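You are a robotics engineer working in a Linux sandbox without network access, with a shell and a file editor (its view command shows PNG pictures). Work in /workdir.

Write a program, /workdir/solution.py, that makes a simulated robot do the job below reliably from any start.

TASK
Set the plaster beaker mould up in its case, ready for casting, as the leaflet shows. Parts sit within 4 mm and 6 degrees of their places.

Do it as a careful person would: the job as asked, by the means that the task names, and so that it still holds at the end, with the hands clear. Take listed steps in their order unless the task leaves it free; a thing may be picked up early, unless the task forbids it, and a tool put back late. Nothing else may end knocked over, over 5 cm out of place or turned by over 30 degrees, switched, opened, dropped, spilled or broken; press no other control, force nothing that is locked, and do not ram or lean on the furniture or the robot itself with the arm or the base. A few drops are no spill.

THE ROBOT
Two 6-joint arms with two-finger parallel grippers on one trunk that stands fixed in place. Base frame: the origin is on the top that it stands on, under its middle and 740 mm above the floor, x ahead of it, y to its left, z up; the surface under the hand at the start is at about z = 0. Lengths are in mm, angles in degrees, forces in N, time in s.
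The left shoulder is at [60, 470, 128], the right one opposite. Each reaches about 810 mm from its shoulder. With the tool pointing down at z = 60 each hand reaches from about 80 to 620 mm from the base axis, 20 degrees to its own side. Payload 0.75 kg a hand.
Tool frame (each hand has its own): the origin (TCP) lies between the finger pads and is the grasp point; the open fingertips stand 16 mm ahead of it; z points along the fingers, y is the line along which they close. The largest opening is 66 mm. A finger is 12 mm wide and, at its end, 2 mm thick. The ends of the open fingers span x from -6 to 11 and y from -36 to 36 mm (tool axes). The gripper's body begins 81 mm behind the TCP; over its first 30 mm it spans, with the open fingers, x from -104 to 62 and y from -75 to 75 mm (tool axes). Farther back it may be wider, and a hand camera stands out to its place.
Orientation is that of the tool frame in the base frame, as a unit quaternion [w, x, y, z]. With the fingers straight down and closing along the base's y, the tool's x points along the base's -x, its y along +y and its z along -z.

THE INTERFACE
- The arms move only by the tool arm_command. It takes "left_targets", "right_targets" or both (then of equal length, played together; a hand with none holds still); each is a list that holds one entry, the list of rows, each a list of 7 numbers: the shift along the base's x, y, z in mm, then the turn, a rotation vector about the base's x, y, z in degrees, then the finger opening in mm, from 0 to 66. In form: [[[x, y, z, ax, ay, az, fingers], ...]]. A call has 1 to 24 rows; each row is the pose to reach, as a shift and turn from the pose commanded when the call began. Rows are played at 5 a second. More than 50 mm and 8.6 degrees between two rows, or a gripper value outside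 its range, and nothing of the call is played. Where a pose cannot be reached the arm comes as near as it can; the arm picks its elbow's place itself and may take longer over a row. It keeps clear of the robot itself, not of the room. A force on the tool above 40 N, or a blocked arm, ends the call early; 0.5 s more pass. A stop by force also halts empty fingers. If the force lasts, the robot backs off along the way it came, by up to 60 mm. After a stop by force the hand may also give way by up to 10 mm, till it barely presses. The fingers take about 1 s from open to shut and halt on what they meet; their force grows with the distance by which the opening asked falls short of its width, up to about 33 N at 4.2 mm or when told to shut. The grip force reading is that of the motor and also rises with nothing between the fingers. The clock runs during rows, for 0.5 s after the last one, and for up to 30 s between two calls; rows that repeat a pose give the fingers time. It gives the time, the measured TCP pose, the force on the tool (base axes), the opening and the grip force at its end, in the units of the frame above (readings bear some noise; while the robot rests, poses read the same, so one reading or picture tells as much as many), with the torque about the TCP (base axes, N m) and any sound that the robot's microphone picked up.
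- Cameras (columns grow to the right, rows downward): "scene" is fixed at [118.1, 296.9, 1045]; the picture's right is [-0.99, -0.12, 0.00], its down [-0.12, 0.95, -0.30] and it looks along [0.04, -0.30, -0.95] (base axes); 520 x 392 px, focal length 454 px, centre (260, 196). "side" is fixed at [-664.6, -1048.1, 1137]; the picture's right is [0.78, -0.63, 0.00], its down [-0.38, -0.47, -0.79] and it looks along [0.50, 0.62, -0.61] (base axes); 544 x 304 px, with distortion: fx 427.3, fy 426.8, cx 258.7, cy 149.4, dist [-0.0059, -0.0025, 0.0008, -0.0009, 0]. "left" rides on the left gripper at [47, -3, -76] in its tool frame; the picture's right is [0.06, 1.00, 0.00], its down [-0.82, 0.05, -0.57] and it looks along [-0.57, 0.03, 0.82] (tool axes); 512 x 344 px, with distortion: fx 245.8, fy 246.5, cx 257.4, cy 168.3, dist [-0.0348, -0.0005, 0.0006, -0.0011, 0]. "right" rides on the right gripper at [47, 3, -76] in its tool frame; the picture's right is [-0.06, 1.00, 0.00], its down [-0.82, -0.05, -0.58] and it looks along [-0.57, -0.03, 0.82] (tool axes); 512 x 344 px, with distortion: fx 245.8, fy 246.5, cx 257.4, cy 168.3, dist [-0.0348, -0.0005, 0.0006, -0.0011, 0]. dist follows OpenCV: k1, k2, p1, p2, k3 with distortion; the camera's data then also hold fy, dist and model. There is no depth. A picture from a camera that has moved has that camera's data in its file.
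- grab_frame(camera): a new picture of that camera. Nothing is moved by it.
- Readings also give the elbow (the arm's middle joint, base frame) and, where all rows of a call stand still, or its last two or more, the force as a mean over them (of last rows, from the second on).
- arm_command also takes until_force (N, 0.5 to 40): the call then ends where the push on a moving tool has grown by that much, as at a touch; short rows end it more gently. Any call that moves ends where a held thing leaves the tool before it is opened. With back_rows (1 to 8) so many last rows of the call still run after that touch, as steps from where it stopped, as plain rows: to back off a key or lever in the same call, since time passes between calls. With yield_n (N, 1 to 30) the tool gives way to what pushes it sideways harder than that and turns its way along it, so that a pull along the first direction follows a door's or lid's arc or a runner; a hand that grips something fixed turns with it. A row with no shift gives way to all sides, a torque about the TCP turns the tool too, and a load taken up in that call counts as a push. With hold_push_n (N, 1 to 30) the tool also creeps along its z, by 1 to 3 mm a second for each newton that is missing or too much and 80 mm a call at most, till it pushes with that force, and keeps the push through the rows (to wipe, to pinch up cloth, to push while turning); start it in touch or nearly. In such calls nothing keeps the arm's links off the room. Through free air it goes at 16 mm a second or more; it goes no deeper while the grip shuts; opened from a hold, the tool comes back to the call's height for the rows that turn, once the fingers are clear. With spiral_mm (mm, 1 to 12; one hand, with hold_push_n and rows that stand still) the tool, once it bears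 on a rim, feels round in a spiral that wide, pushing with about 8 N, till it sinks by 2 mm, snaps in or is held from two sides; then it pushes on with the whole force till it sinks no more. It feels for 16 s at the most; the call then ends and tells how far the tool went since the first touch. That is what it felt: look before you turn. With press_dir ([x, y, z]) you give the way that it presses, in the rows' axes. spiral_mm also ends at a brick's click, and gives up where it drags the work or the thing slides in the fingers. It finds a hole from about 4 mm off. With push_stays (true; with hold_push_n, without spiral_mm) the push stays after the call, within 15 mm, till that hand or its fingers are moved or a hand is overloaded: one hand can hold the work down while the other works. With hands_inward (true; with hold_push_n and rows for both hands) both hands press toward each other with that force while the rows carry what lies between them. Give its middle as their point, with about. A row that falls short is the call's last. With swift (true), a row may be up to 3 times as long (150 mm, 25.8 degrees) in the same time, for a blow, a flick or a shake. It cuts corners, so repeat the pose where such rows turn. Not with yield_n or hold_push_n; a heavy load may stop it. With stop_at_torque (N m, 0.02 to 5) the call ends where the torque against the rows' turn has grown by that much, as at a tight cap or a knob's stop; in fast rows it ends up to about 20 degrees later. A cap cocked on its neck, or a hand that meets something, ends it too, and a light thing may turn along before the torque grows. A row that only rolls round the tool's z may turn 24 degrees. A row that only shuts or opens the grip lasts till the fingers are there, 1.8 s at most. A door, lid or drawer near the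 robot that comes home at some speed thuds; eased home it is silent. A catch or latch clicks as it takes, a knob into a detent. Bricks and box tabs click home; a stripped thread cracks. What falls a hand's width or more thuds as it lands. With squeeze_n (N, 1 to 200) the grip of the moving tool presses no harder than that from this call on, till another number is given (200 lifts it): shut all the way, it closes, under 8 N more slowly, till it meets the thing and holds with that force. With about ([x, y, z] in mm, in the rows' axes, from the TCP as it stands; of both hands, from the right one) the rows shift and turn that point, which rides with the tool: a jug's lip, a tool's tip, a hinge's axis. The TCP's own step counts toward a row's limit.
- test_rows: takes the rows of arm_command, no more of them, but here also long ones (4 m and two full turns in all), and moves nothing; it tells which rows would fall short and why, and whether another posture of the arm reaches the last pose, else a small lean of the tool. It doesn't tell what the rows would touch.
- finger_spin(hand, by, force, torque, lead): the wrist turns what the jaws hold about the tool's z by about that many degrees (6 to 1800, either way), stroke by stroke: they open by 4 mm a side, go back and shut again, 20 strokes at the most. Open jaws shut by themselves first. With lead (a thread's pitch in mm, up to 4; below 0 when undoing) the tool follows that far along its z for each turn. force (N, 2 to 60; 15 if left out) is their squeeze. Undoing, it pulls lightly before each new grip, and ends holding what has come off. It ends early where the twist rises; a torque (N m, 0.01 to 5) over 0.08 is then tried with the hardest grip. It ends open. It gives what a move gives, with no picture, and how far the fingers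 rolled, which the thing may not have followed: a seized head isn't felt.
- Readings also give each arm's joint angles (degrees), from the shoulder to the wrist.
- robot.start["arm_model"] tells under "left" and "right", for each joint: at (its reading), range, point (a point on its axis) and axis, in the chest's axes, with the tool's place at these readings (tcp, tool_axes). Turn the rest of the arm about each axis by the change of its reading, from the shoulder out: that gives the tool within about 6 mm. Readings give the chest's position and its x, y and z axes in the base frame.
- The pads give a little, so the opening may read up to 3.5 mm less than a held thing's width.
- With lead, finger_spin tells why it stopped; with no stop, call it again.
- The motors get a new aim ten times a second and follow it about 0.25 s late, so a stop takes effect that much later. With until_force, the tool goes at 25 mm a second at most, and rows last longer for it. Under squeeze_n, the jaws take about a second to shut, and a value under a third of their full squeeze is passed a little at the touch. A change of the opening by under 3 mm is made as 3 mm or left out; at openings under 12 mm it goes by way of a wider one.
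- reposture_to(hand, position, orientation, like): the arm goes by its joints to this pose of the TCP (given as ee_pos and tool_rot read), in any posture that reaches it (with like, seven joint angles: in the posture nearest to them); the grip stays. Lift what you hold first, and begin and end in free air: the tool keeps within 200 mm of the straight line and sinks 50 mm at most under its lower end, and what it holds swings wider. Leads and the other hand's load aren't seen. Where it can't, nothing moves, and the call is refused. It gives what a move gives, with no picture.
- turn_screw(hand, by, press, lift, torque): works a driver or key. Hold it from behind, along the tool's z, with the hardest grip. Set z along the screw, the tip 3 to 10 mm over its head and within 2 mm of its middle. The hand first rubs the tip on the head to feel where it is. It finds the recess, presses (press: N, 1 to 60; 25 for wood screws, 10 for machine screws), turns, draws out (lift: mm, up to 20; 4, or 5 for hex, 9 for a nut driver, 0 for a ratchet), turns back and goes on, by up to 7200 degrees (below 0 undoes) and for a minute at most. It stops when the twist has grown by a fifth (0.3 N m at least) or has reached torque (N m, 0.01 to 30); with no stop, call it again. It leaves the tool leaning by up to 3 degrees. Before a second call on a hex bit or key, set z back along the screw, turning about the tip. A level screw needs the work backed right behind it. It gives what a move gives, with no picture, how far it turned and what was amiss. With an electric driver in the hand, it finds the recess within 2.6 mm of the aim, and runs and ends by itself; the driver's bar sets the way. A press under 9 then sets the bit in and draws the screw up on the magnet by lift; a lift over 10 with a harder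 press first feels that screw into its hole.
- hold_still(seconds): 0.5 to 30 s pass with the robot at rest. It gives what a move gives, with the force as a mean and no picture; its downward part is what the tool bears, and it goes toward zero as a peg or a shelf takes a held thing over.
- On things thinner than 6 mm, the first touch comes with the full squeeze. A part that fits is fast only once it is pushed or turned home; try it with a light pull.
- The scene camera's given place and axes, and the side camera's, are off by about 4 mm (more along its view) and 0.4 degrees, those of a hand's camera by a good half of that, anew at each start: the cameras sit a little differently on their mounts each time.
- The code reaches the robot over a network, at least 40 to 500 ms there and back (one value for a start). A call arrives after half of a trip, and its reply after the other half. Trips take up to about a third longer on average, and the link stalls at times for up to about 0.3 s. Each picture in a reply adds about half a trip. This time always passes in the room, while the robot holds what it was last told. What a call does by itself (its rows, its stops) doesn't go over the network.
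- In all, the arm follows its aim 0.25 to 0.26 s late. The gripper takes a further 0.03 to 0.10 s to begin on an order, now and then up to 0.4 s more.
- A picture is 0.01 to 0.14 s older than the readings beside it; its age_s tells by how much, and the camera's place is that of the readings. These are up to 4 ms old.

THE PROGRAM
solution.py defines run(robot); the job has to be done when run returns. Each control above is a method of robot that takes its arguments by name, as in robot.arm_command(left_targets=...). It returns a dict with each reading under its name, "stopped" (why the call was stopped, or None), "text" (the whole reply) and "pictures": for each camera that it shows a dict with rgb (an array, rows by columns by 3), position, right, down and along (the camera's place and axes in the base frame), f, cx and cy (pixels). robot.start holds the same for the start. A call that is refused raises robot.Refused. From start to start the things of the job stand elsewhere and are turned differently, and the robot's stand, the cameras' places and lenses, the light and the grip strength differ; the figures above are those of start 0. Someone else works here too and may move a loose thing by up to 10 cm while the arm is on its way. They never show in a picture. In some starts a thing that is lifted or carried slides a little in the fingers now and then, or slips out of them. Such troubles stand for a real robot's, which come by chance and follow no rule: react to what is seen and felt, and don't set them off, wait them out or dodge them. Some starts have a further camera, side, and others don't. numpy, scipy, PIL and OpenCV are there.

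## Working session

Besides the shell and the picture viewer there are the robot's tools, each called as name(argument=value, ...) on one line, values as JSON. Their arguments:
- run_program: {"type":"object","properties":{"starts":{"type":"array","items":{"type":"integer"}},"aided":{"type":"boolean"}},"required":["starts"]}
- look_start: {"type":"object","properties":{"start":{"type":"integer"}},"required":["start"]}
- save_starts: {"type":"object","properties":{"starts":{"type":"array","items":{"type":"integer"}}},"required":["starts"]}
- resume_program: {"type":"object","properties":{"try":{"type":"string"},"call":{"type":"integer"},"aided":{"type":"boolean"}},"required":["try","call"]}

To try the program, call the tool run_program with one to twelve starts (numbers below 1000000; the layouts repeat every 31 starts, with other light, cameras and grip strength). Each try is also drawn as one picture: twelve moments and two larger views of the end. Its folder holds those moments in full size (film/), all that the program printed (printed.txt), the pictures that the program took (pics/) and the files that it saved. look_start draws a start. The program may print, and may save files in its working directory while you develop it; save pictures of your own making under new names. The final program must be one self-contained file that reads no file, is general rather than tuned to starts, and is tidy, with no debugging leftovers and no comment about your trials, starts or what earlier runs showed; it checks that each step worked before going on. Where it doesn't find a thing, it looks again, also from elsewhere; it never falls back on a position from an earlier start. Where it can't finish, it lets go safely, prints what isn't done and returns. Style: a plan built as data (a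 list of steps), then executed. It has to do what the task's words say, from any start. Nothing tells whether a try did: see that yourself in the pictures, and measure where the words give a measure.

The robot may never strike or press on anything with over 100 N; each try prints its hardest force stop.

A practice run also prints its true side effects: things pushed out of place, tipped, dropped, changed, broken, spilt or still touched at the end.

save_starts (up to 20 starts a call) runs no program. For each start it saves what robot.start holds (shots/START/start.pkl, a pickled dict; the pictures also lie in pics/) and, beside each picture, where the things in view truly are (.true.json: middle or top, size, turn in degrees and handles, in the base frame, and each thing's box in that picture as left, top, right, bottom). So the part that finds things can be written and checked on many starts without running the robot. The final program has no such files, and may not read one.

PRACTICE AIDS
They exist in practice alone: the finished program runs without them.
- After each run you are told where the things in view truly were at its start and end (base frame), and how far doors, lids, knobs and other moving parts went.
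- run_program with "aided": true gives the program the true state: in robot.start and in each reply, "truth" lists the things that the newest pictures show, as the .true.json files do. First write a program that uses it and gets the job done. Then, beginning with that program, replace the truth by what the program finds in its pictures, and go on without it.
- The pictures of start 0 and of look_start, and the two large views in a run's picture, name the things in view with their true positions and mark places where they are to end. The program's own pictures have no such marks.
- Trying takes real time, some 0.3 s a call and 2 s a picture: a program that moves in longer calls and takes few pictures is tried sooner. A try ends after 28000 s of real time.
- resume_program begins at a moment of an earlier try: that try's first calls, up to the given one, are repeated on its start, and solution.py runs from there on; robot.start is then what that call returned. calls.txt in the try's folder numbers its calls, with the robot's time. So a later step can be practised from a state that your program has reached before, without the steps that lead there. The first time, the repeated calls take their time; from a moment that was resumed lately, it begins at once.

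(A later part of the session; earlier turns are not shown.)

```bash
cd /workdir && cat src/a_geometry.py src/b_vision.py
```

```text
"""Sets the plaster beaker mould up in its case, as its leaflet shows.

The parts are found by fitting their shapes to the cameras' pictures. One Kalman
filter keeps their poses together with the errors of both arms and all cameras,
so that a part can be brought to its place more finely than the arms read.
Lengths are in mm and angles in degrees; a pose is a 4 x 4 matrix, and a twist
is a shift followed by a rotation vector.
"""
import itertools
from dataclasses import astuple, dataclass, replace
from functools import cached_property
from operator import itemgetter

import cv2
import numpy as np
from scipy.spatial import ConvexHull
from scipy.spatial.transform import Rotation

RADIAN = np.pi / 180
first = itemgetter(0)


class Setback(Exception):
    """Something is not as expected; the step is to be taken up afresh."""


# ---------------------------------------------------------------- poses

def shift(x=0.0, y=0.0, z=0.0):
    pose = np.eye(4)
    pose[:3, 3] = x, y, z
    return pose


def turn(axis, angle):
    pose = np.eye(4)
    i, j = {'x': (1, 2), 'y': (2, 0), 'z': (0, 1)}[axis]
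    pose[i, i] = pose[j, j] = np.cos(angle * RADIAN)
    pose[j, i] = np.sin(angle * RADIAN)
    pose[i, j] = -pose[j, i]
    return pose


def standing(x, y, yaw, z=0.0):
    return shift(x, y, z) @ turn('z', yaw)


def pose_from(rotation, position):
    pose = shift(*position)
    pose[:3, :3] = rotation
    return pose


def from_twist(twist):
    return pose_from(cv2.Rodrigues(np.asarray(twist[3:], float) * RADIAN)[0], twist[:3])


def to_twist(pose):
    return np.r_[pose[:3, 3], Rotation.from_matrix(pose[:3, :3]).as_rotvec(degrees=True)]


def inverse(pose):
    return pose_from(pose[:3, :3].T, -pose[:3, :3].T @ pose[:3, 3])


def carry(pose, points):
    return np.asarray(points) @ pose[:3, :3].T + pose[:3, 3]


def adjoint(pose):
    """Matrix that rewrites a small twist from this pose's frame into its parent's."""
    matrix = np.zeros((6, 6))
    x, y, z = pose[:3, 3] * RADIAN
    matrix[:3, :3] = matrix[3:, 3:] = pose[:3, :3]
    matrix[:3, 3:] = np.array([[0, -z, y], [z, 0, -x], [-y, x, 0]]) @ pose[:3, :3]
    return matrix


def yaw_of(pose):
    return np.arctan2(pose[1, 0], pose[0, 0]) / RADIAN


def lean_of(pose):
    return np.arccos(np.clip(pose[2, 2], -1, 1)) / RADIAN


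def unit(vectors):
    return vectors / np.maximum(np.linalg.norm(vectors, axis=-1, keepdims=True), 1e-9)


def ramp(value, low, high):
    return np.clip((value - low) / (high - low), 0, 1)


# ---------------------------------------------------------------- shapes

class Shape:
    """A solid of quads, lofted through rings of points that run anticlockwise.

    A loft that ends on its first ring is a tube; any other gets two lids.
    """

    def __init__(self, *lofts):
        corners, quads = [], []
        for loft in lofts:
            tube = np.array_equal(loft[0], loft[-1])
            rings = np.array(loft[:-1] if tube else loft, float)
            count, size = rings.shape[:2]
            index = sum(map(len, corners)) + np.arange(count * size).reshape(count, size)
            corners.append(rings.reshape(-1, 3))
            for i in range(len(loft) - 1):
                low, high = index[i], index[(i + 1) % count]
                quads += zip(low, np.roll(low, -1), np.roll(high, -1), high)
            if not tube:
                for lid in (index[-1], index[0, ::-1]):
                    quads += [(lid[k], lid[k + 1], lid[-2 - k], lid[-1 - k]) for k in range(size // 2 - 1)]
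        self.corners, self.quads = np.vstack(corners), np.array(quads)
        self.triangles = np.vstack([self.quads[:, [0, 1, 2]], self.quads[:, [0, 2, 3]]])
        a, b, c, d = self.corners[self.quads.T]
        self.normals = unit(np.cross(c - a, d - b))
        face = {(quad[k - 1], quad[k]): f for f, quad in enumerate(quads) for k in range(4)}
        edges = np.array([(i, j, f, face[j, i]) for (i, j), f in face.items() if i < j])
        flatness = (self.normals[edges[:, 2]] * self.normals[edges[:, 3]]).sum(1)
        self.edges = edges[flatness < 0.9999]
        self.sharp = flatness[flatness < 0.9999] < 0.8
        self.low, self.high = self.corners.min(0), self.corners.max(0)
        self.middle = (self.low + self.high) / 2

    @cached_property
    def hull(self):
        """The planes of its convex hull."""
        planes = ConvexHull(self.corners).equations
        return planes[np.unique(np.round(planes[:, :3] * 5), axis=0, return_index=True)[1]]

    @cached_property
    def skin(self):
        """Points about a centimetre apart all over it."""
        points = [self.corners]
        for a, b, c, d in self.corners[self.quads]:
            along, across = (2 + int(np.linalg.norm(end - a) / 13) for end in (b, d))
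            points.append(np.linspace(np.linspace(a, b, along), np.linspace(d, c, along), across).reshape(-1, 3))
        points = np.vstack(points)
        return points[np.unique(np.round(points / 7), axis=0, return_index=True)[1]]


class Obstacles:
    """Solids, each given as a shape and a pose, for judging clearances."""

    def __init__(self, solids):
        planes = [shape.hull @ inverse(pose) for shape, pose in solids]
        self.planes = np.vstack(planes).astype(np.float32)
        self.starts = np.cumsum([0] + [len(some) for some in planes[:-1]])

    def gap(self, solids):
        """About the least distance from other solids to these; below 0 where they overlap."""
        points = np.vstack([carry(pose, shape.skin) for shape, pose in solids]).astype(np.float32)
        heights = self.planes[:, :3] @ points.T + self.planes[:, 3:]
        return np.maximum.reduceat(heights, self.starts).min()


def ring(outline, z):
    return np.c_[outline, np.full(len(outline), z)]


def arc(radius, start, end, count):
    angles = np.linspace(start, end, count) * RADIAN
    return radius * np.c_[np.cos(angles), np.sin(angles)]


def circle(radius, count=32):
    return arc(radius, 0, 360, count + 1)[:-1]


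def oblong(x0, x1, y0, y1):
    return np.array([[x1, y0], [x1, y1], [x0, y1], [x0, y0]], float)


def square(half):
    return oblong(-half, half, -half, half)


def rounded_square(half, radius):
    centres = oblong(-1, 1, -1, 1)[[1, 2, 3, 0]] * (half - radius)
    return np.vstack([centre + arc(radius, 90 * k, 90 * k + 90, 6) for k, centre in enumerate(centres)])


def block(x0, x1, y0, y1, z0, z1):
    return [ring(oblong(x0, x1, y0, y1), z) for z in (z0, z1)]


def turned(profile, centre=(0, 0), count=32):
    return [ring(circle(radius, count) + centre, z) for radius, z in profile]


def side_section(outer, cavity):
    return np.vstack([np.linspace((-outer, -outer), (outer, -outer), 9), arc(cavity, -45, -135, 9)])


def collar_section():
    notch = np.vstack([(47.5, 0), arc(20.5, 0, -180, 17), (-47.5, 0)])
    return np.vstack([np.c_[notch[::-1, 0], np.full(len(notch), -47.5)], notch])


def case_loft():
    def wall(inset, z):
        return ring(rounded_square(87.7 - inset, 4 - inset), z)

    def pocket(z):
        return ring(rounded_square(POCKET, 0.02), z)

    recess = arc(17.4, 7.5, 352.5, 24)
    quarter = arc(2.9, 0, 90, 5)
    return ([wall(2.9 - x, 2.9 - y) for x, y in quarter[::-2]]
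            + [wall(2.9 - x, RIM - 2.9 + y) for x, y in quarter]
            + [pocket(RIM), pocket(FLOOR), ring(recess, FLOOR), ring(recess, FLOOR - 9)])


@dataclass(frozen=True, eq=False)
class Kind:
    """A kind of thing. The origin of a mould part lies on the mould's axis, at its bottom."""
    name: str
    shape: Shape
    paint: str            # its colour class in a picture
    top: np.ndarray       # outline of its top face
    base: np.ndarray      # outline of a section low down
    period: int           # the turn after which it looks the same; 0 if it is round

    @cached_property
    def like_turns(self):
        return [turn('z', yaw) for yaw in range(0, 360, self.period or 30)]


RIM, FLOOR, POCKET = 62.0, 28.0, 53.0
SHOULDER_HEIGHT, SIDE_HEIGHT, COLLAR_HEIGHT, PEG_HEIGHT, SPIGOT_HEIGHT = 65.3, 84.7, 24.0, 8.0, 13.2

CASE = Kind('case', Shape(case_loft()), 'plaster', ring(square(86), RIM), ring(square(86), 2), 90)
FOOT = Kind('foot piece',
            Shape(turned([(15, 0), (15, 8), (25.2, 8), (25.2, 21), (19.2, 21), (19.2, 26)])),
            'plaster', ring(circle(25), 21), ring(circle(25), 8), 0)
SIDE = Kind('side piece',
            Shape([ring(side_section(*size), z) for *size, z in
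                   [(51.7, 25.6, 0), (51.7, 31.15, 65.3), (47.5, 31.151, 65.3), (47.5, 32.8, 84.7)]],
                  *[turned([(5.15, 84.69), (2.7, 90.8)], (x, -39.9), 12) for x in (-24, 24)]),
            'plaster', ring(side_section(47.5, 32.8), 84.7), ring(side_section(51.7, 25.6), 2), 360)
COLLAR = Kind('collar half', Shape([ring(collar_section(), z) for z in (0, 24)]),
              'plaster', ring(collar_section(), 24), ring(collar_section(), 2), 360)
BAND_OUTLINE = np.array([(54, -54), (54, -6.5), (83.5, -6.5), (83.5, 6.5), (54, 6.5), (54, 54)])
BAND_OUTLINE = np.vstack([BAND_OUTLINE, -BAND_OUTLINE])
BAND = Kind('band',
            Shape([ring(square(half), z) for half, z in
                   [(53.6, 0.3), (53.6, 31.7), (48.8, 31.7), (48.8, 0.3), (53.6, 0.3)]],
                  block(53.6, 83.7, -6.7, 6.7, 9.7, 31.6), block(-83.7, -53.6, -6.7, 6.7, 9.7, 31.6)),
            'blue', ring(BAND_OUTLINE, 32), ring(BAND_OUTLINE, 12), 180)
CUP = Kind('filling cup',
           Shape(turned([(18.5, 0), (18.8, 13.2), (25.1, 13.2), (28.7, 50), (25.2, 50),
                         (23.1, 21.6), (16.4, 15.7), (16.4, 0), (18.5, 0)])),
           'red', ring(circle(28.7), 50), ring(circle(25), 14), 0)
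LEAFLET_FACE = np.array([(213, -97, 0), (213, 79, 251), (-213, 79, 251), (-213, -97, 0)], float)
LEAFLET = Kind('leaflet', Shape([LEAFLET_FACE + (0, 3, 0), LEAFLET_FACE]),
               'plaster', LEAFLET_FACE, LEAFLET_FACE, 360)


class Rest:
    """A way in which a kind of thing rests on the table: upright, or tipped by an angle about one of its axes."""

    def __init__(self, kind, axis='x', tipped=0.0):
        corners = carry(turn(axis, tipped), kind.shape.corners)
        low, high = corners.min(0), corners.max(0)
        self.kind, self.tipped, self.period = kind, tipped, 360 if tipped % 180 else kind.period
        self.pose = shift(*-(low + high)[:2] / 2, -low[2]) @ turn(axis, tipped)
        corners = carry(self.pose, kind.shape.corners)
        outline = kind.shape.corners[ConvexHull(corners[:, :2] * (1 + 1e-4 * corners[:, 2:])).vertices]
        self.top, self.base = (carry(self.pose, outline if tipped else own) for own in (kind.top, kind.base))


# Upright first, and then the ways in which a thing may lie after a fall, those that are soonest mended first.
RESTS = {kind: [Rest(kind)] + [Rest(kind, *way) for way in ways] for kind, ways in {
    LEAFLET: [], CASE: [], BAND: [], SIDE: [('x', 90), ('x', -93.45)],
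    CUP: [('x', 84.4), ('x', 180)], FOOT: [('x', 90), ('x', 180)],
    COLLAR: [('y', 90), ('y', -90), ('x', 90), ('x', -90), ('x', 180)]}.items()}

# What tells the underside of a part from its top, where their outlines are alike: a peg, or sockets.
UNDERSIDES = {FOOT: Shape(turned([(15, -0.1), (15, 0)])),
              COLLAR: Shape(*[turned([(6.4, -0.1), (6.4, 0)], centre, 12)
                              for centre in ((-39.9, -24), (-24, -39.9), (24, -39.9), (39.9, -24))])}

# The robot, as far as it hides or may touch things. A finger is given from its inner tip face.
FINGER_SECTIONS = [(-79, -22, 22, 5, 31), (-58, -29, 30, 4.5, 31), (-43, -28, 31, 4, 29), (-31, -21, 21.5, 3.5, 24),
                   (-19, -16, 17, 2.5, 18), (0, -9.5, 13, 0.8, 10), (18.8, -3, 9, -0.6, 2.2)]
FINGERS = {side: Shape([ring(oblong(x0, x1, *sorted((side * y0, side * y1))), z)
                        for z, x0, x1, y0, y1 in FINGER_SECTIONS]) for side in (-1, 1)}
FINGER_TIP = shift(2.5, 0, 16)
PINCH = Shape(block(-3, 8, -1, 1, 6, 16)), np.eye(4)
FINGER_EDGE = np.array([(15.5, 16.82, -19.2), (7.7, 1.09, 18.4), (7.45, 0.08, 16.1), (-1.6, 0, 16), (-16, 3.96, -24.2)])
GRIPPER_BLOCKS = [(-27, 24, -78, 78, -107, -78), (24, 63, -14, 14, -102, -74), (-112, -30, -24, 24, -146, -97),
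                  (-38, 34, -32, 32, -235, -105)]
GRIPPER = [Shape(block(*size)) for size in GRIPPER_BLOCKS]
FOREARM = Shape(block(-30, 30, -36, 36, -30, 300))
UPPER_ARM = [Shape(block(-22, 22, -30, 30, 0, 330)), Shape(block(0, 85, -48, 48, 250, 335))]
ARM_BASE = [Shape(block(*size)) for size in [(-100, 100, -45, 45, -128, -106), (-45, 45, -100, 100, -128, -106),
                                             (-78, 78, -78, 78, -128, -106), (-190, 60, -58, 58, -128, -50),
                                             (-48, 48, -55, 55, -50, 40)]]
MAST = [(Shape(block(-48, 48, -48, 48, 0, 60)), np.eye(4)),
        (Shape(block(-32, 32, -32, 32, 0, 500)), shift(0, 0, 60) @ turn('y', -21))]
TABLE = Shape(block(-1000, 1500, -1500, 1500, -500, 0)), np.eye(4)
DOWN = turn('y', 180)


# ---------------------------------------------------------------- pictures

def read_at(image, pixels, outside=0.0):
    pixels = np.atleast_2d(pixels).astype(np.float32)
    grid = pixels if pixels.ndim == 3 else pixels[None]
    values = np.concatenate([cv2.remap(image, grid[k:k + 30000], None, cv2.INTER_LINEAR, borderValue=(outside,) * 3)
                             for k in range(0, len(grid), 30000)])
    return values if pixels.ndim == 3 else values[0]


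def blur(image, sigma):
    return cv2.GaussianBlur(image, (0, 0), sigma)


def camera_pose(picture):
    axes = np.array([picture['right'], picture['down'], picture['along']]).T
    return pose_from(Rotation.from_matrix(axes).as_matrix(), picture['position'])


class View:
    """An undistorted picture. Its paint maps are 1 on a colour class and -1 on the green table."""

    def __init__(self, picture):
        self.focal = np.array([picture['f'], picture.get('fy', picture['f'])])
        self.centre = np.array([picture['cx'], picture['cy']]) - 0.5
        rgb = np.ascontiguousarray(picture['rgb'], np.float32)
        self.size = np.array(rgb.shape[1::-1])
        if picture.get('dist') is not None:
            lens = np.array([[self.focal[0], 0, self.centre[0]], [0, self.focal[1], self.centre[1]], [0, 0, 1]])
            maps = cv2.initUndistortRectifyMap(lens, np.array(picture['dist'], float), None, lens,
                                               rgb.shape[1::-1], cv2.CV_32FC1)
            rgb = np.clip(cv2.remap(rgb, *maps, cv2.INTER_CUBIC, borderMode=cv2.BORDER_REPLICATE), 0, 255)
        grain = np.percentile(np.linalg.norm(np.diff(blur(rgb, 0.7), axis=1), axis=2), 30)
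        rgb = rgb * np.clip(min(1.1 / (grain + 0.01), 170 / (np.percentile(rgb, 90) + 1)), 1, 2.5).item()
        self.rgb = blur(rgb, 0.7)
        red, green, blue = np.log(blur(rgb, 1.0) + 6).transpose(2, 0, 1)
        greenness, warmth, light = green - (red + blue) / 2, red - blue, (red + green + blue) / 3
        on_table = (greenness > 0.07) & (abs(warmth) < 0.25) & (light > 3.7)
        table_green, table_light = ((np.median(greenness[on_table]), np.median(light[on_table]))
                                    if on_table.mean() > 0.03 else (0.11, 4.2))
        blueness = ramp(-warmth, 0.22, 0.42)
        redness = ramp(warmth, 0.35, 0.6) * ramp(-greenness, 0.05, 0.15)
        plain = (1 - blueness) * (1 - redness)
        table = plain * ramp(greenness - table_green, -0.062, -0.028) * ramp(table_light - light, -0.6, -0.4)
        plaster = plain * (1 - table) * ramp(light - table_light, -0.3, 0.0)
        self.paint = {'plaster': plaster - table, 'blue': blueness - table, 'red': redness - table,
                      'black': ramp(table_light - light, -0.3, 0.8) * 2 - 1}
        self.glow = {'plaster': plaster * ramp(light, table_light - 0.3, np.percentile(light, 99.5)),
                     'blue': blueness, 'red': redness}
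        for maps in (self.paint, self.glow):
            maps.update({name: image.astype(np.float32) for name, image in maps.items()})
        self._ridges = None

    def project(self, points):
        return points[..., :2] / np.maximum(points[..., 2:], 1) * self.focal + self.centre

    def rays(self, pixels):
        return np.c_[(pixels - self.centre) / self.focal, np.ones(len(pixels))]

    def shows(self, pixels, margin=4):
        return ((pixels > margin) & (pixels < self.size - 1 - margin)).all(-1)

    def ridges(self):
        """Edge strength from 0 to 1, for eight directions of the edge's normal."""
        if self._ridges is None:
            gx, gy = (cv2.Sobel(self.rgb, cv2.CV_32F, *order, ksize=3) / 8 for order in ((1, 0), (0, 1)))
            xx, xy, yy = (gx * gx).mean(2), (gx * gy).mean(2), (gy * gy).mean(2)
            along = [c * c * xx + 2 * c * s * xy + s * s * yy for c, s in arc(1, 0, 157.5, 8).tolist()]
            self._ridges = [ramp(np.sqrt(np.maximum(7 * a - 6 * (xx + yy), 0)), 1, 7) for a in along]
        return self._ridges

    def nearest_edge(self, pixels, normals, reach):
        """Offset along each normal of the likeliest edge within reach, and its strength."""
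        steps = np.arange(-reach - 1.5, reach + 1.51, 0.5)
        line = pixels[:, None] + normals[:, None] * steps[:, None]
        across = normals[:, None, ::-1] * (-1.2, 1.2)
        profile = (read_at(self.rgb, line - across) + read_at(self.rgb, line) + read_at(self.rgb, line + across)) / 3
        slope = np.linalg.norm(profile[:, 2:] - profile[:, :-2], axis=2) / 1.73
        slope *= self.shows(line[:, 1:-1], 1.5)
        before, at, after = slope[:, :-2], slope[:, 1:-1], slope[:, 2:]
        merit = (at >= before) * (at > after) * np.sqrt(at) * np.exp(-0.5 * (steps[2:-2] / (0.6 * reach)) ** 2)
        best = np.arange(len(pixels)), merit.argmax(1)
        bend = np.minimum(before[best] - 2 * at[best] + after[best], -1e-6)
        fine = 0.25 * np.clip((before[best] - after[best]) / bend, -1, 1)
        return steps[2:-2][best[1]] + fine, at[best] * (merit[best] > 0)


class Blockers:
    """The faces that solids turn to a camera, for telling what they hide."""

    def __init__(self, solids):
        self.solids = []
        for shape, pose in solids:
            faces = carry(pose, shape.corners)[shape.triangles]
            normals = np.cross(faces[:, 1] - faces[:, 0], faces[:, 2] - faces[:, 0])
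            depths = (normals * faces[:, 0]).sum(1)
            front = (depths < -1e-6) & (faces[:, :, 2].max(1) > 5)
            if front.any():
                faces = faces[front]
                flat = faces[:, :, :2] / np.maximum(faces[:, :, 2:], 0.01)
                sides = np.cross(faces, np.roll(faces, -1, 1)).transpose(1, 2, 0).astype(np.float32)
                self.solids.append((flat.min((0, 1)), flat.max((0, 1)), sides, normals[front], depths[front]))

    def hide(self, points):
        rays = points / points[:, 2:]
        hidden = np.zeros(len(points), bool)
        for low, high, sides, normals, depths in self.solids:
            near = np.flatnonzero(~hidden & ((rays[:, :2] >= low) & (rays[:, :2] <= high)).all(1))
            ray, face = np.nonzero((rays[near].astype(np.float32) @ sides <= 0).all(0))
            ray = near[ray]
            depth = depths[face] / np.minimum((rays[ray] * normals[face]).sum(1), -1e-9)
            hidden[ray[depth < points[ray, 2] - 1]] = True
        return hidden


@dataclass(frozen=True)
class Match:
    """How well a thing's edges lie on a picture."""
    samples: int = 0
    sharp: float = 0.0      # share of the samples that lie on an edge
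    filled: float = 0.0     # from -1 (table inside its outline) to 1 (its own colour)

    @property
    def seen(self):
        return self.samples >= 25

    @property
    def good(self):
        return self.seen and self.sharp > (0.42 if self.filled > 0.2 else 0.55)

    @property
    def bad(self):
        return self.seen and self.sharp < (0.3 if self.filled > -0.1 else 0.5)


class Edges:
    """Points along the edges of one thing that a camera should see, in the thing's frame."""

    def __init__(self, view, paint, points, tangents, outer):
        self.view, self.paint, self.points, self.tangents, self.outer = view, paint, points, tangents, outer

    @classmethod
    def of_shape(cls, view, kind, pose, blockers):
        shape = kind.shape
        corners = carry(pose, shape.corners)
        front = (shape.normals @ pose[:3, :3].T * corners[shape.quads[:, 0]]).sum(1) < 0
        left, right = front[shape.edges[:, 2]], front[shape.edges[:, 3]]
        chosen = ((left != right) | (shape.sharp & left)) & (corners[shape.edges[:, :2], 2].min(1) > 10)
        ends = np.where(left[:, None], shape.edges[:, :2], shape.edges[:, 1::-1])[chosen]
        pixels = view.project(corners)
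        lengths = np.minimum(np.linalg.norm(pixels[ends[:, 1]] - pixels[ends[:, 0]], axis=1), 900)
        run = np.r_[0, np.cumsum(lengths)]
        marks = np.arange(0.5, run[-1], np.clip(run[-1] / 250, 2, 5))
        edge = np.searchsorted(run, marks) - 1
        start, end = shape.corners[ends[edge].T]
        points = start + (end - start) * ((marks - run[edge]) / lengths[edge])[:, None]
        keep = view.shows(view.project(carry(pose, points)))
        keep[keep] = ~blockers.hide(carry(pose, points[keep]))
        edges = cls(view, kind.paint, points[keep], unit(end - start)[keep], (left != right)[chosen][edge][keep])
        pixels, normals = edges.project(pose)
        edges.outer &= ~blockers.hide(view.rays(pixels + 2.5 * normals) * 5000)
        return edges

    @classmethod
    def of_fingers(cls, view, opening):
        points, tangents = [], []
        for side in (-1, 1):
            line = (FINGER_EDGE + (0, opening / 2, 0)) * (1, side, 1)
            for i, begin, end, count in ((0, 0.35, 0.95, 14), (2, 0.15, 0.85, 6), (3, 0.06, 0.8, 16)):
                points += list(line[i] + np.linspace(begin, end, count)[:, None] * (line[i + 1] - line[i]))
                tangents += [unit(line[i + 1] - line[i]) * side] * count
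        return cls(view, 'black', np.array(points), np.array(tangents), np.ones(len(points), bool))

    def project(self, pose):
        """Pixels and outward normals, with the thing at this pose before the camera."""
        pixels = self.view.project(carry(pose, self.points))
        along = unit(self.view.project(carry(pose, self.points + 0.1 * self.tangents)) - pixels)
        return pixels, along[:, ::-1] * (-1, 1)

    def equations(self, pose, reach):
        """Normal equations for the twist of the thing that brings its edges onto the picture's."""
        pixels, normals = self.project(pose)
        offsets, strengths = self.view.nearest_edge(pixels, normals, reach)
        points = carry(pose, self.points)
        gain = normals * self.view.focal / points[:, 2:]
        gain = np.c_[gain, -(gain * points[:, :2]).sum(1) / points[:, 2]] @ pose[:3, :3]
        rows = np.c_[gain, np.cross(self.points, gain) * RADIAN]
        weights = np.minimum(strengths / 10, 1) ** 2 / (1 + (4 * offsets / reach) ** 2) / (reach / 2) ** 2
        weights *= ~contested(pixels, normals, offsets)
        return rows.T @ (rows * weights[:, None]), rows.T @ (weights * offsets)

    def match(self, pose):
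        if len(self.points) == 0:
            return Match()
        pixels, normals = self.project(pose)
        offsets, strengths = self.view.nearest_edge(pixels, normals, 2.5)
        weights = np.where(self.outer, 1, 0.5)
        inside = read_at(self.view.paint[self.paint], pixels - 1.5 * normals)
        return Match(len(pixels), np.average((abs(offsets) < 1) * ramp(strengths, 1, 3), weights=weights),
                     np.average(inside, weights=weights))


def contested(pixels, normals, offsets):
    """Which samples have found an edge that lies nearer to another, parallel line of their shape."""
    apart = (pixels + offsets[:, None] * normals)[:, None] - pixels
    across = abs(apart[..., 0] * normals[:, 0] + apart[..., 1] * normals[:, 1])
    along = abs(apart[..., 0] * normals[:, 1] - apart[..., 1] * normals[:, 0])
    return ((across < abs(offsets)[:, None] - 0.7) & (along < 3) & (abs(normals @ normals.T) > 0.95)).any(1)


def seek(view, sighted, covariance, frame):
    """The twist, in a frame given before the camera, that best lays some edges onto the picture.

    It draws twists from the covariance and narrows the draw round the best of them.
    """
    rng = np.random.default_rng(0)
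    points = np.vstack([carry(inverse(frame) @ pose, edges.points) for edges, pose in sighted])
    normals = np.vstack([edges.project(pose)[1] for edges, pose in sighted])
    paints = np.concatenate([np.where(edges.outer, edges.paint, '') for edges, _ in sighted])
    some = rng.permutation(len(points))[:220]
    points, normals, paints = points[some], normals[some], paints[some]
    directions = np.round(np.arctan2(normals[:, 1], normals[:, 0]) * 8 / np.pi).astype(int) % 8
    covariance = covariance + 1e-6 * np.eye(6)
    mean, spread = np.zeros(6), 1.7 * covariance
    for count, width in ((2500, 5), (700, 4), (500, 3), (400, 2), (400, 1.3)):
        twists = mean + rng.standard_normal((count, 6)) @ np.linalg.cholesky(spread).T
        twists[0] = mean
        moved = points @ Rotation.from_rotvec(twists[:, 3:], degrees=True).as_matrix().transpose(0, 2, 1)
        pixels = view.project(carry(frame, moved + twists[:, None, :3]))
        score = -0.004 * (twists @ np.linalg.inv(covariance) * twists).sum(1)
        for k in np.unique(directions):
            ridge = blur(cv2.dilate(view.ridges()[k], None), width)
            score += read_at(ridge, pixels[:, directions == k], 0.1).sum(1) / len(points)
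        for paint in set(paints) - {''}:
            image, own = blur(view.paint[paint], 0.7 * width), paints == paint
            inside, outside = (read_at(image, pixels[:, own] + k * width * normals[own]) for k in (-1, 1))
            score += 0.5 * (inside - outside).sum(1) / len(points)
        best = twists[np.argsort(-score)[:20]]
        mean, spread = best[:5].mean(0), np.cov(best.T) + 0.04 * spread
    return best[0]


def along_outline(outline, count):
    """Evenly spaced points on an outline, and their outward directions."""
    steps = np.roll(outline, -1, 0) - outline
    lengths = np.linalg.norm(steps, axis=1)
    run = np.r_[0, np.cumsum(lengths)]
    marks = (np.arange(count) + 0.5) * run[-1] / count
    k = np.searchsorted(run, marks) - 1
    normal = unit(np.cross(outline, np.roll(outline, -1, 0)).sum(0))
    return outline[k] + steps[k] * ((marks - run[k]) / lengths[k])[:, None], unit(np.cross(steps[k], normal))


def scan(view, camera, rest, cells, yaws, taken, count):
    """The likeliest spots on the table for a resting thing, with its middle in one of the cells."""
    free = np.float32(~taken)
    paint, glow = view.paint[rest.kind.paint] * free, view.glow[rest.kind.paint]
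    margin = 14 if rest.kind is LEAFLET else 3
    (top, top_out), (base, base_out) = along_outline(rest.top, 28), along_outline(rest.base, 14)
    probes = np.vstack([top - margin * top_out, base - margin * base_out, top + (margin + 2) * top_out])
    middles = carry(inverse(camera), ring(cells, 0)).astype(np.float32)[:, None]

    def pixels_at(chosen, points, yaw):
        return view.project(middles[chosen] + (carry(turn('z', yaw), points) @ camera[:3, :3]).astype(np.float32))

    hopeful = np.flatnonzero(read_at(paint, pixels_at(slice(None), probes[:42], yaws[0])).max(1) > 0.5)
    found = []
    for yaw in yaws if len(hopeful) else ():
        likely = hopeful[read_at(paint, pixels_at(hopeful, probes[:42:6], yaw)).mean(1) > 0.3]
        if len(likely):
            pixels = pixels_at(likely, probes, yaw)
            clear = read_at(free, pixels[:, :28]) * read_at(free, pixels[:, 42:])
            contrast = (read_at(glow, pixels[:, :28]) - read_at(glow, pixels[:, 42:])) * clear
            score = read_at(paint, pixels[:, :42]).mean(1) + 1.5 * np.clip(contrast, -0.5, 0.5).mean(1)
            found += [(score[k], *cells[likely[k]], yaw) for k in np.argsort(-score)[:150]]
    found, spots = np.array(sorted(found, reverse=True)).reshape(-1, 4), []
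    while len(found) and len(spots) < count and found[0, 0] > 0.7:
        _, x, y, yaw = found[0]
        spots.append(standing(x, y, yaw))
        period = rest.period or 1
        apart = abs((found[:, 3] - yaw + period / 2) % period - period / 2)
        found = found[(np.hypot(found[:, 1] - x, found[:, 2] - y) > 7 * margin) | (apart > 35)]
    return spots


def fit_resting(view, camera, rest, spot, solids):
    """Refines the pose of a thing on the table; gives it with the merit of the fit."""
    kind, free = rest.kind, adjoint(inverse(rest.pose))[:, [0, 1, 5]]
    seen = inverse(camera) @ spot @ rest.pose
    for reaches in [(9, 7, 5)] * int(seen[2, 3] < 500) + [(6, 4, 3), (3, 2, 2)]:
        edges = Edges.of_shape(view, kind, seen, Blockers(solids + [(kind.shape, seen)]))
        if len(edges.points) < 10:
            return None, 0.0
        for reach in reaches:
            matrix, vector = edges.equations(seen, reach)
            spot = spot @ standing(*np.linalg.solve(free.T @ matrix @ free + 0.05 * np.eye(3), free.T @ vector))
            seen = inverse(camera) @ spot @ rest.pose
    (pixels, normals), match = edges.project(seen), edges.match(seen)
    beyond = read_at(view.paint[kind.paint], (pixels + 2.5 * normals)[edges.outer]) if edges.outer.any() else [0]
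    return spot @ rest.pose, match.seen * (match.sharp + 0.5 * match.filled - 0.3 * np.mean(beyond))


def silhouette(view, solids):
    mask = np.zeros(view.size[::-1], np.uint8)
    for shape, pose in solids:
        corners = carry(pose, shape.corners)
        pixels = np.clip(view.project(corners), -9999, 9999).round().astype(np.int32)
        for quad in shape.quads[corners[shape.quads, 2].min(1) > 5]:
            cv2.fillConvexPoly(mask, pixels[quad], 1)
    return mask > 0
```

```bash
cd /workdir && cat src/c_world.py
```

```text
# ---------------------------------------------------------------- kinematics

SHOULDERS = {'left': np.array([60.0, 470, 128]), 'right': np.array([60.0, -470, 128])}
JOINT_AXES = 'zyyzyz'
LINKS = [shift(), shift(), shift(60, 0, 300), shift(0, 0, 300), shift(), shift()]
HAND_LENGTH = 199.8
JOINTS_LOW = np.array([-165, -95, 23, -100, 14, -166])
JOINTS_HIGH = np.array([165, 64, 168, 100, 119, 166])


def joint_frames(side, joints):
    """The frame behind each joint, and last the tool's."""
    frames = [shift(*SHOULDERS[side])]
    for link, axis, angle in zip(LINKS, JOINT_AXES, joints):
        frames.append(frames[-1] @ link @ turn(axis, angle))
    return frames[1:] + [frames[-1] @ shift(z=HAND_LENGTH)]


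def tool_at(side, joints):
    return joint_frames(side, joints)[-1]


def joint_twists(frames):
    return np.array([adjoint(frame)[:, 3 + 'xyz'.index(axis)] for frame, axis in zip(frames, JOINT_AXES)]).T


def joints_for(side, tool):
    """Joint angles with the elbow up; beyond its reach the arm is stretched toward the pose."""
    wrist = tool[:3, 3] - HAND_LENGTH * tool[:3, 2] - SHOULDERS[side]
    upper, lower, offset = np.hypot(60, 300), 300, np.arctan2(60, 300)
    bend = np.arccos(np.clip((wrist @ wrist - upper ** 2 - lower ** 2) / (2 * upper * lower), -1, 1))
    rise = np.arctan2(np.hypot(*wrist[:2]), wrist[2]) - np.arctan2(lower * np.sin(bend), upper + lower * np.cos(bend))
    arm = np.array([np.arctan2(wrist[1], wrist[0]), rise - offset, bend + offset]) / RADIAN
    hand = (turn('z', arm[0]) @ turn('y', arm[1] + arm[2])).T @ tool
    return np.r_[arm, np.arctan2(hand[1, 2], hand[0, 2]) / RADIAN, lean_of(hand),
                 np.arctan2(hand[2, 1], -hand[2, 0]) / RADIAN]


def from_shoulders(point):
    """The level distances of a point from the nearer and the farther shoulder."""
    return sorted(np.hypot(*(shoulder[:2] - point[:2])) for shoulder in SHOULDERS.values())


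def gripper_solids(tool, opening):
    return ([(shape, tool @ shift(y=side * opening / 2)) for side, shape in FINGERS.items()]
            + [(shape, tool) for shape in GRIPPER])


def within_limits(joints, margin=0.0):
    return bool(((joints > JOINTS_LOW + margin) & (joints < JOINTS_HIGH - margin)).all())


# ---------------------------------------------------------------- what is known of the room

# How freely a thing moves, along and round each axis.
ON_TABLE = np.array([1, 1, 0.03, 0.03, 0.03, 1])
IN_FINGERS = np.array([0.8, 0.15, 1.2, 0.35, 1.5, 0.6])


class Node:
    """A frame that the filter estimates, relative to its parent or to the base."""

    def __init__(self, span, parent=None, pose=None):
        self.span, self.parent, self.pose = span, parent, pose

    def locate(self, change):
        """Its pose in the base frame after a change of the state, and its twist per further change."""
        pose, gain = self.parent.locate(change) if self.parent else (np.eye(4), np.zeros((6, len(change))))
        pose = pose @ self.pose @ from_twist(change[self.span])
        gain[:, self.span] += adjoint(pose)
        return pose, gain

    def commit(self, change):
        if self.pose is not None:
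            self.pose = self.pose @ from_twist(change[self.span])

    @property
    def place(self):
        return self.parent.place @ self.pose if self.parent else self.pose


class Thing(Node):
    """A part, the case or the leaflet; its pose is None while it is not found."""

    def __init__(self, span, kind):
        super().__init__(span)
        self.kind, self.last_seen, self.found_by = kind, None, None

    @property
    def middle(self):
        return carry(self.place, self.kind.shape.middle)

    @property
    def rest(self):
        ups = np.array([(self.place @ like)[2, :3] for like in self.kind.like_turns])
        return max(RESTS[self.kind], key=lambda rest: (ups @ rest.pose[2, :3]).max())


class Hand:
    """An arm's true tool frame. It differs from the read one by errors of the arm's foot and
    joints, which stay, and by a small remainder that changes with the posture."""

    ERRORS = [6, 3, 2.5, 0.3, 0.35, 0.05] + [1, 0.5, 0.5, 2.8, 2, 1.8] + [0.35] * 3 + [0.08] * 3

    def __init__(self, span, side):
        self.span, self.side = span, side
        self.errors = np.zeros(18)
        self.joints, self.opening, self.joints_seen = None, None, None

    def frames(self, joints, errors=None):
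        errors = self.errors if errors is None else errors
        foot = shift(*SHOULDERS[self.side]) @ from_twist(errors[:6]) @ shift(*-SHOULDERS[self.side])
        frames = [foot @ frame for frame in joint_frames(self.side, joints + errors[6:12])]
        frames[-1] = frames[-1] @ from_twist(errors[12:])
        return frames

    def locate(self, change):
        frames = self.frames(self.joints, self.errors + change[self.span])
        gain = np.zeros((6, len(change)))
        gain[:, self.span] = np.hstack([adjoint(shift(*SHOULDERS[self.side])), joint_twists(frames),
                                        adjoint(frames[-1])])
        return frames[-1], gain

    def commit(self, change):
        self.errors = self.errors + change[self.span]

    @property
    def place(self):
        return self.frames(self.joints)[-1]

    def joints_for(self, tool):
        """The joint readings at which the tool is truly at this pose."""
        foot = shift(*SHOULDERS[self.side]) @ from_twist(self.errors[:6]) @ shift(*-SHOULDERS[self.side])
        return joints_for(self.side, inverse(foot) @ tool @ inverse(from_twist(self.errors[12:]))) - self.errors[6:12]

    def solids(self, joints=None, opening=None):
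        """The fingers, then the gripper, then the arm's links."""
        frames = self.frames(self.joints if joints is None else joints)
        return (gripper_solids(frames[-1], self.opening if opening is None else opening)
                + [(FOREARM, frames[2])] + [(shape, frames[1]) for shape in UPPER_ARM])


FIXTURES = MAST + [(shape, shift(*shoulder)) for shape in ARM_BASE for shoulder in SHOULDERS.values()]


class World:
    """Kalman filter over both arms, the cameras and the things."""

    def __init__(self, start):
        self.covariance = np.zeros((0, 0))
        self.hands = {side: Hand(self._extend(Hand.ERRORS), side) for side in SHOULDERS}
        self.read(start)
        self.cameras = {'scene': Node(self._extend([3, 3, 6, 0.3, 0.3, 0.3]), None,
                                      camera_pose(start['pictures']['scene']))}
        self.mounts = {}
        for side, hand in self.hands.items():
            self.mounts[side] = inverse(hand.place) @ camera_pose(start['pictures'][side])
            self.cameras[side] = Node(self._extend([1.7, 1.7, 3.2, 0.2, 0.2, 0.2]), hand, self.mounts[side])
        kinds = [LEAFLET, CASE, BAND, CUP, FOOT] + [SIDE] * 4 + [COLLAR] * 2
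        self.things = [Thing(self._extend([1] * 6), kind) for kind in kinds]
        self.leaflet, self.case = self.things[:2]

    def _extend(self, sigmas):
        size = len(self.covariance)
        self.covariance = np.diag(np.r_[np.diag(self.covariance), np.square(sigmas)])
        return slice(size, size + len(sigmas))

    def read(self, reply):
        for side, hand in self.hands.items():
            w, x, y, z = reply[f'{side}_tool_rot']
            tool = pose_from(Rotation.from_quat([x, y, z, w]).as_matrix(), reply[f'{side}_ee_pos'])
            hand.joints, hand.opening = joints_for(side, tool), reply[f'{side}_width']

    @property
    def known(self):
        return [thing for thing in self.things if thing.pose is not None]

    @property
    def missing(self):
        return [thing for thing in self.things if thing.pose is None]

    @property
    def lost_at(self):
        return [thing.last_seen for thing in self.missing if thing.last_seen]

    def put(self, thing, parent, place):
        """Starts a thing's estimate anew, at a pose in the base frame."""
        thing.parent, thing.pose = parent, inverse(parent.place) @ place if parent else place
        self.covariance[thing.span], self.covariance[:, thing.span] = 0, 0

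    def loosen(self, thing, sigmas, frame=None):
        """Allows that a thing has moved by about so much, along and round a frame's axes: by default, level ones."""
        gain = adjoint(inverse(thing.place) @ (shift(*thing.middle) if frame is None else frame)) * sigmas
        self.covariance = self.covariance.copy()
        self.covariance[thing.span, thing.span] += gain @ gain.T

    def forget(self, thing):
        thing.last_seen, thing.parent, thing.pose = tuple(thing.middle[:2]), None, None

    def solids(self, camera, without=()):
        """All that may hide something, as this camera has it before it."""
        solids = [(thing.kind.shape, thing.place) for thing in self.known if thing not in without] + FIXTURES
        for hand in self.hands.values():
            solids += hand.solids()[:2 if camera.parent is hand else None]
        return [(shape, inverse(camera.place) @ pose) for shape, pose in solids]

    def share_in_sight(self, point):
        """How much of the table round a point the camera above sees."""
        camera = self.cameras['scene']
        cells = np.mgrid[-100:101:20, -100:101:20].reshape(2, -1).T + point
        return 1 - Blockers(self.solids(camera)).hide(carry(inverse(camera.place), ring(cells, 10))).mean()

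    def take_in(self, name, picture):
        """Notes where a picture was taken from, and gives its view."""
        if name in self.hands:
            self.hands[name].joints = joints_for(name, camera_pose(picture) @ inverse(self.mounts[name]))
        for hand in self.hands.values():
            moved = np.inf if hand.joints_seen is None else np.linalg.norm(hand.joints - hand.joints_seen)
            kept, hand.joints_seen = 0.97 * np.exp(-moved / 40), hand.joints
            rest = slice(hand.span.stop - 6, hand.span.stop)
            hand.errors[12:] *= kept
            self.covariance[rest] *= kept
            self.covariance[:, rest] *= kept
            self.covariance[rest, rest] += (1 - kept ** 2) * np.diag(np.square(Hand.ERRORS[12:]))
        return View(picture)

    def before(self, camera, node, change):
        """A node's pose before a camera, and its twist there per change of the state."""
        (eye, eye_gain), (pose, gain) = camera.locate(change), node.locate(change)
        return inverse(eye) @ pose, adjoint(inverse(pose)) @ (gain - eye_gain)

    def _sight(self, view, camera, things, change):
        eye = camera.locate(change)[0]
        solids = [(shape, inverse(eye) @ camera.place @ pose) for shape, pose in self.solids(camera, self.known)]
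        poses = {thing: inverse(eye) @ thing.locate(change)[0] for thing in self.known}
        if camera.parent:
            solids[len(FIXTURES):] = self.solids(camera, self.known)[len(FIXTURES):]
        blockers = Blockers(solids + [(thing.kind.shape, pose) for thing, pose in poses.items()])
        sighted = {thing: Edges.of_shape(view, thing.kind, poses[thing], blockers) for thing in things}
        return {thing: edges for thing, edges in sighted.items() if len(edges.points) >= 12}

    def _solve(self, camera, sighted, change, reaches):
        """Iterated Kalman update; gives the change of the state and the covariance after it."""
        misfit = np.diag(np.square([0.15, 0.15, 0.15, 0.1, 0.1, 0.1]))
        for reach in reaches:
            information, pull = np.zeros_like(self.covariance), np.zeros(len(change))
            for node, edges in sighted.items():
                pose, gain = self.before(camera, node, change)
                matrix, vector = edges.equations(pose, reach)
                damp = np.linalg.inv(np.eye(6) + matrix @ misfit)
                information += gain.T @ damp @ matrix @ gain
                pull += gain.T @ damp @ vector
            after = np.linalg.solve(np.eye(len(change)) + self.covariance @ information, self.covariance)
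            change = after @ (information @ change + pull)
        return change, (after + after.T) / 2

    def _seek(self, view, camera, sighted, change):
        """Widens the search for some nodes that move as one, if they are too uncertain for tracking."""
        lead = max(sighted, key=lambda node: len(sighted[node].points))
        frame, gain = self.before(camera, lead, change)
        spread = gain @ self.covariance @ gain.T
        middle = sighted[lead].points.mean(0)
        size = np.linalg.norm(sighted[lead].points - middle, axis=1).max()
        local = adjoint(shift(*-middle)) @ spread @ adjoint(shift(*-middle)).T
        doubt = np.sqrt(np.trace(local[:3, :3]) + np.trace(local[3:, 3:]) * (size * RADIAN) ** 2)
        if doubt * view.focal[0] / carry(frame, middle)[2] < 4:
            return change
        pairs = [(edges, self.before(camera, node, change)[0]) for node, edges in sighted.items()]
        twist = seek(view, pairs, spread, frame)
        return change + self.covariance @ gain.T @ np.linalg.solve(spread + 1e-6 * np.eye(6), twist)

    def _commit(self, change, covariance):
        self.covariance = covariance
        for node in [*self.hands.values(), *self.cameras.values(), *self.things]:
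            node.commit(change)

    def fit_fingers(self, view, side):
        """Learns from the fingers in a hand's picture how its camera sits."""
        camera, hand = self.cameras[side], self.hands[side]
        sighted = {hand: Edges.of_fingers(view, hand.opening)}
        change = self._seek(view, camera, sighted, np.zeros(len(self.covariance)))
        change, covariance = self._solve(camera, sighted, change, (4, 3, 2, 2))
        match = sighted[hand].match(self.before(camera, hand, change)[0])
        if match.sharp > 0.7:
            self._commit(change, covariance)
        return match.sharp > 0.7

    def track(self, view, name, doubted=None):
        """Fits the known things to a picture, and tells how well each of them matches.

        The doubted thing, or else the whole scene, is sought more widely first. Things
        that do not match are left out of the update.
        """
        camera, none = self.cameras[name], np.zeros(len(self.covariance))
        things = [thing for thing in self.known if thing is not self.leaflet]
        matches = dict.fromkeys(self.things, Match())
        sighted, start = self._sight(view, camera, things, none), none
        room = {thing: edges for thing, edges in sighted.items()
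                if not (doubted and doubted in (thing, thing.parent)) and not isinstance(thing.parent, Hand)}
        if room:
            start = self._seek(view, camera, room, start)
        if doubted in sighted:
            if room:
                start = self._solve(camera, self._sight(view, camera, room, start), start, (6, 4, 3))[0]
            start = self._seek(view, camera, {doubted: sighted[doubted]}, start)
        if start.any():
            sighted = self._sight(view, camera, things, start)
        while sighted:
            change = self._solve(camera, sighted, start, (6, 5, 4, 3))[0]
            sighted = self._sight(view, camera, sighted, change)
            change, covariance = self._solve(camera, sighted, change, (3, 2, 2))
            matches.update({thing: edges.match(self.before(camera, thing, change)[0])
                            for thing, edges in sighted.items()})
            if not any(matches[thing].bad for thing in sighted):
                if any(matches[thing].good for thing in sighted):
                    self._commit(change, covariance)
                break
            sighted = {thing: edges for thing, edges in sighted.items() if not matches[thing].bad}
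        return matches

    def _match(self, views, thing):
        """How well a thing matches, on average, in those of some views that show it."""
        none, matches = np.zeros(len(self.covariance)), []
        for name, view in views.items():
            for edges in self._sight(view, self.cameras[name], [thing], none).values():
                matches.append(astuple(edges.match(self.before(self.cameras[name], thing, none)[0])))
        return Match(*np.average(matches, 0, [match[0] for match in matches])) if matches else Match()

    def refit(self, views, thing, spreads, frame=None):
        """Tracks a thing that may have moved, in views given by their cameras' names.

        While it matches poorly, ever wider moves are tried, led by one view or the other. The best fit stays.
        """
        nodes = [self, *self.hands.values(), *self.cameras.values(), *self.things]

        def state():
            return [dict(vars(node)) for node in nodes]

        def restore(saved):
            for node, values in zip(nodes, saved):
                vars(node).update(values)

        untouched, fits = state(), []
        for (width, sigmas), names in itertools.product(enumerate(spreads), itertools.permutations(views)):
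            restore(untouched)
            self.loosen(thing, sigmas, frame)
            for name in names:
                self.track(views[name], name, thing)
            match = self._match(views, thing)
            if isinstance(thing.parent, Hand) and Obstacles([(thing.kind.shape, thing.pose)]).gap([PINCH]) > 0:
                restore(untouched)
                match = Match()
            fits.append((match.sharp + 0.3 * match.filled - 0.06 * width, match, state()))
            if match.sharp > 0.68:
                break
        _, match, best = max(fits, key=first)
        restore(best)
        return match

    def mend_way_up(self, view, name, thing):
        """Turns a thing's estimate over if a view shows that its top and underside are mixed up; tells whether so."""
        camera, over = self.cameras[name], thing.place @ shift(z=thing.kind.shape.high[2]) @ turn('y', 180)
        facing = unit(camera.place[:3, 3] - thing.middle) @ thing.place[:3, 2]
        pose = inverse(camera.place) @ (over if facing > 0 else thing.place)
        marks = replace(thing.kind, shape=UNDERSIDES[thing.kind])
        match = Edges.of_shape(view, marks, pose, Blockers(self.solids(camera, [thing]))).match(pose)
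        mixed_up = abs(facing) > 0.4 and match.seen and (match.sharp > 0.42) == (facing > 0)
        if mixed_up:
            self.put(thing, thing.parent, over)
        return mixed_up

    def find_missing(self, view, name, barred=()):
        """Searches a picture for the missing things, anywhere on the table. One that was lost may have fallen over."""
        camera = self.cameras[name]
        for kinds in ([LEAFLET], [CASE], [BAND, CUP, SIDE, COLLAR, FOOT]):
            wanted = [thing.kind for thing in self.missing if thing.kind in kinds]
            lost = [thing.kind for thing in self.missing if thing.kind in kinds and thing.last_seen]
            if not wanted:
                continue
            rests = [RESTS[kind][0] for kind in kinds if kind in wanted + [SIDE, COLLAR]]
            solids, offers = self.solids(camera), []
            taken = silhouette(view, solids)
            for rest in rests + [rest for kind in kinds if kind in lost for rest in RESTS[kind][1:]]:
                for spot in scan(view, camera.place, rest, *search_grid(rest), taken, 6 + 2 * wanted.count(rest.kind)):
                    pose, merit = fit_resting(view, camera.place, rest, spot, solids)
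                    allowed = all(np.hypot(*spot[:2, 3] - other) > 15 for other in barred)
                    if allowed and merit > (0.6 if rest.kind is LEAFLET else 1.22):
                        offers.append((merit - 0.25 * (rest.tipped == 180 and rest.kind in UNDERSIDES), rest, pose))
            claimed = [(thing.kind, thing.place) for thing in self.known if not isinstance(thing.parent, Hand)]
            for _, rest, pose in sorted(offers, key=first, reverse=True):
                if not any(overlap(rest.kind, pose, *other) for other in claimed):
                    claimed.append((rest.kind, pose))
                    thing = next((thing for thing in self.missing if thing.kind is rest.kind), None)
                    if thing:
                        self.put(thing, None, squared(rest.kind, pose))
                        self.loosen(thing, ON_TABLE * (4, 4, 1, 1, 1, 3))
                        thing.found_by = name


def search_grid(rest):
    """The cells and the turns at which a resting thing is looked for."""
    if rest.kind is LEAFLET:
        return np.mgrid[380:850:9, -500:500:9].reshape(2, -1).T, np.arange(-130, -49, 4)
    step = 5 if rest.kind is CASE else 3
    cells = np.mgrid[-100:660:step, -640:640:step].reshape(2, -1).T
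    return cells, np.arange(0, rest.period or 1, 10 if rest.period == 360 else 5)


def overlap(kind, pose, other_kind, other_pose):
    """Whether two standing things would share their ground."""
    if LEAFLET in (kind, other_kind):
        return False
    one, other = [(kind.shape, pose)], [(other_kind.shape, other_pose)]
    return min(Obstacles(one).gap(other), Obstacles(other).gap(one)) < -3


def squared(kind, pose):
    """Of the case's like poses, the one in which its y points away from the robot."""
    if kind is not CASE:
        return pose
    return pose @ turn('z', -90 * np.round((yaw_of(pose) + 90) / 90))
```

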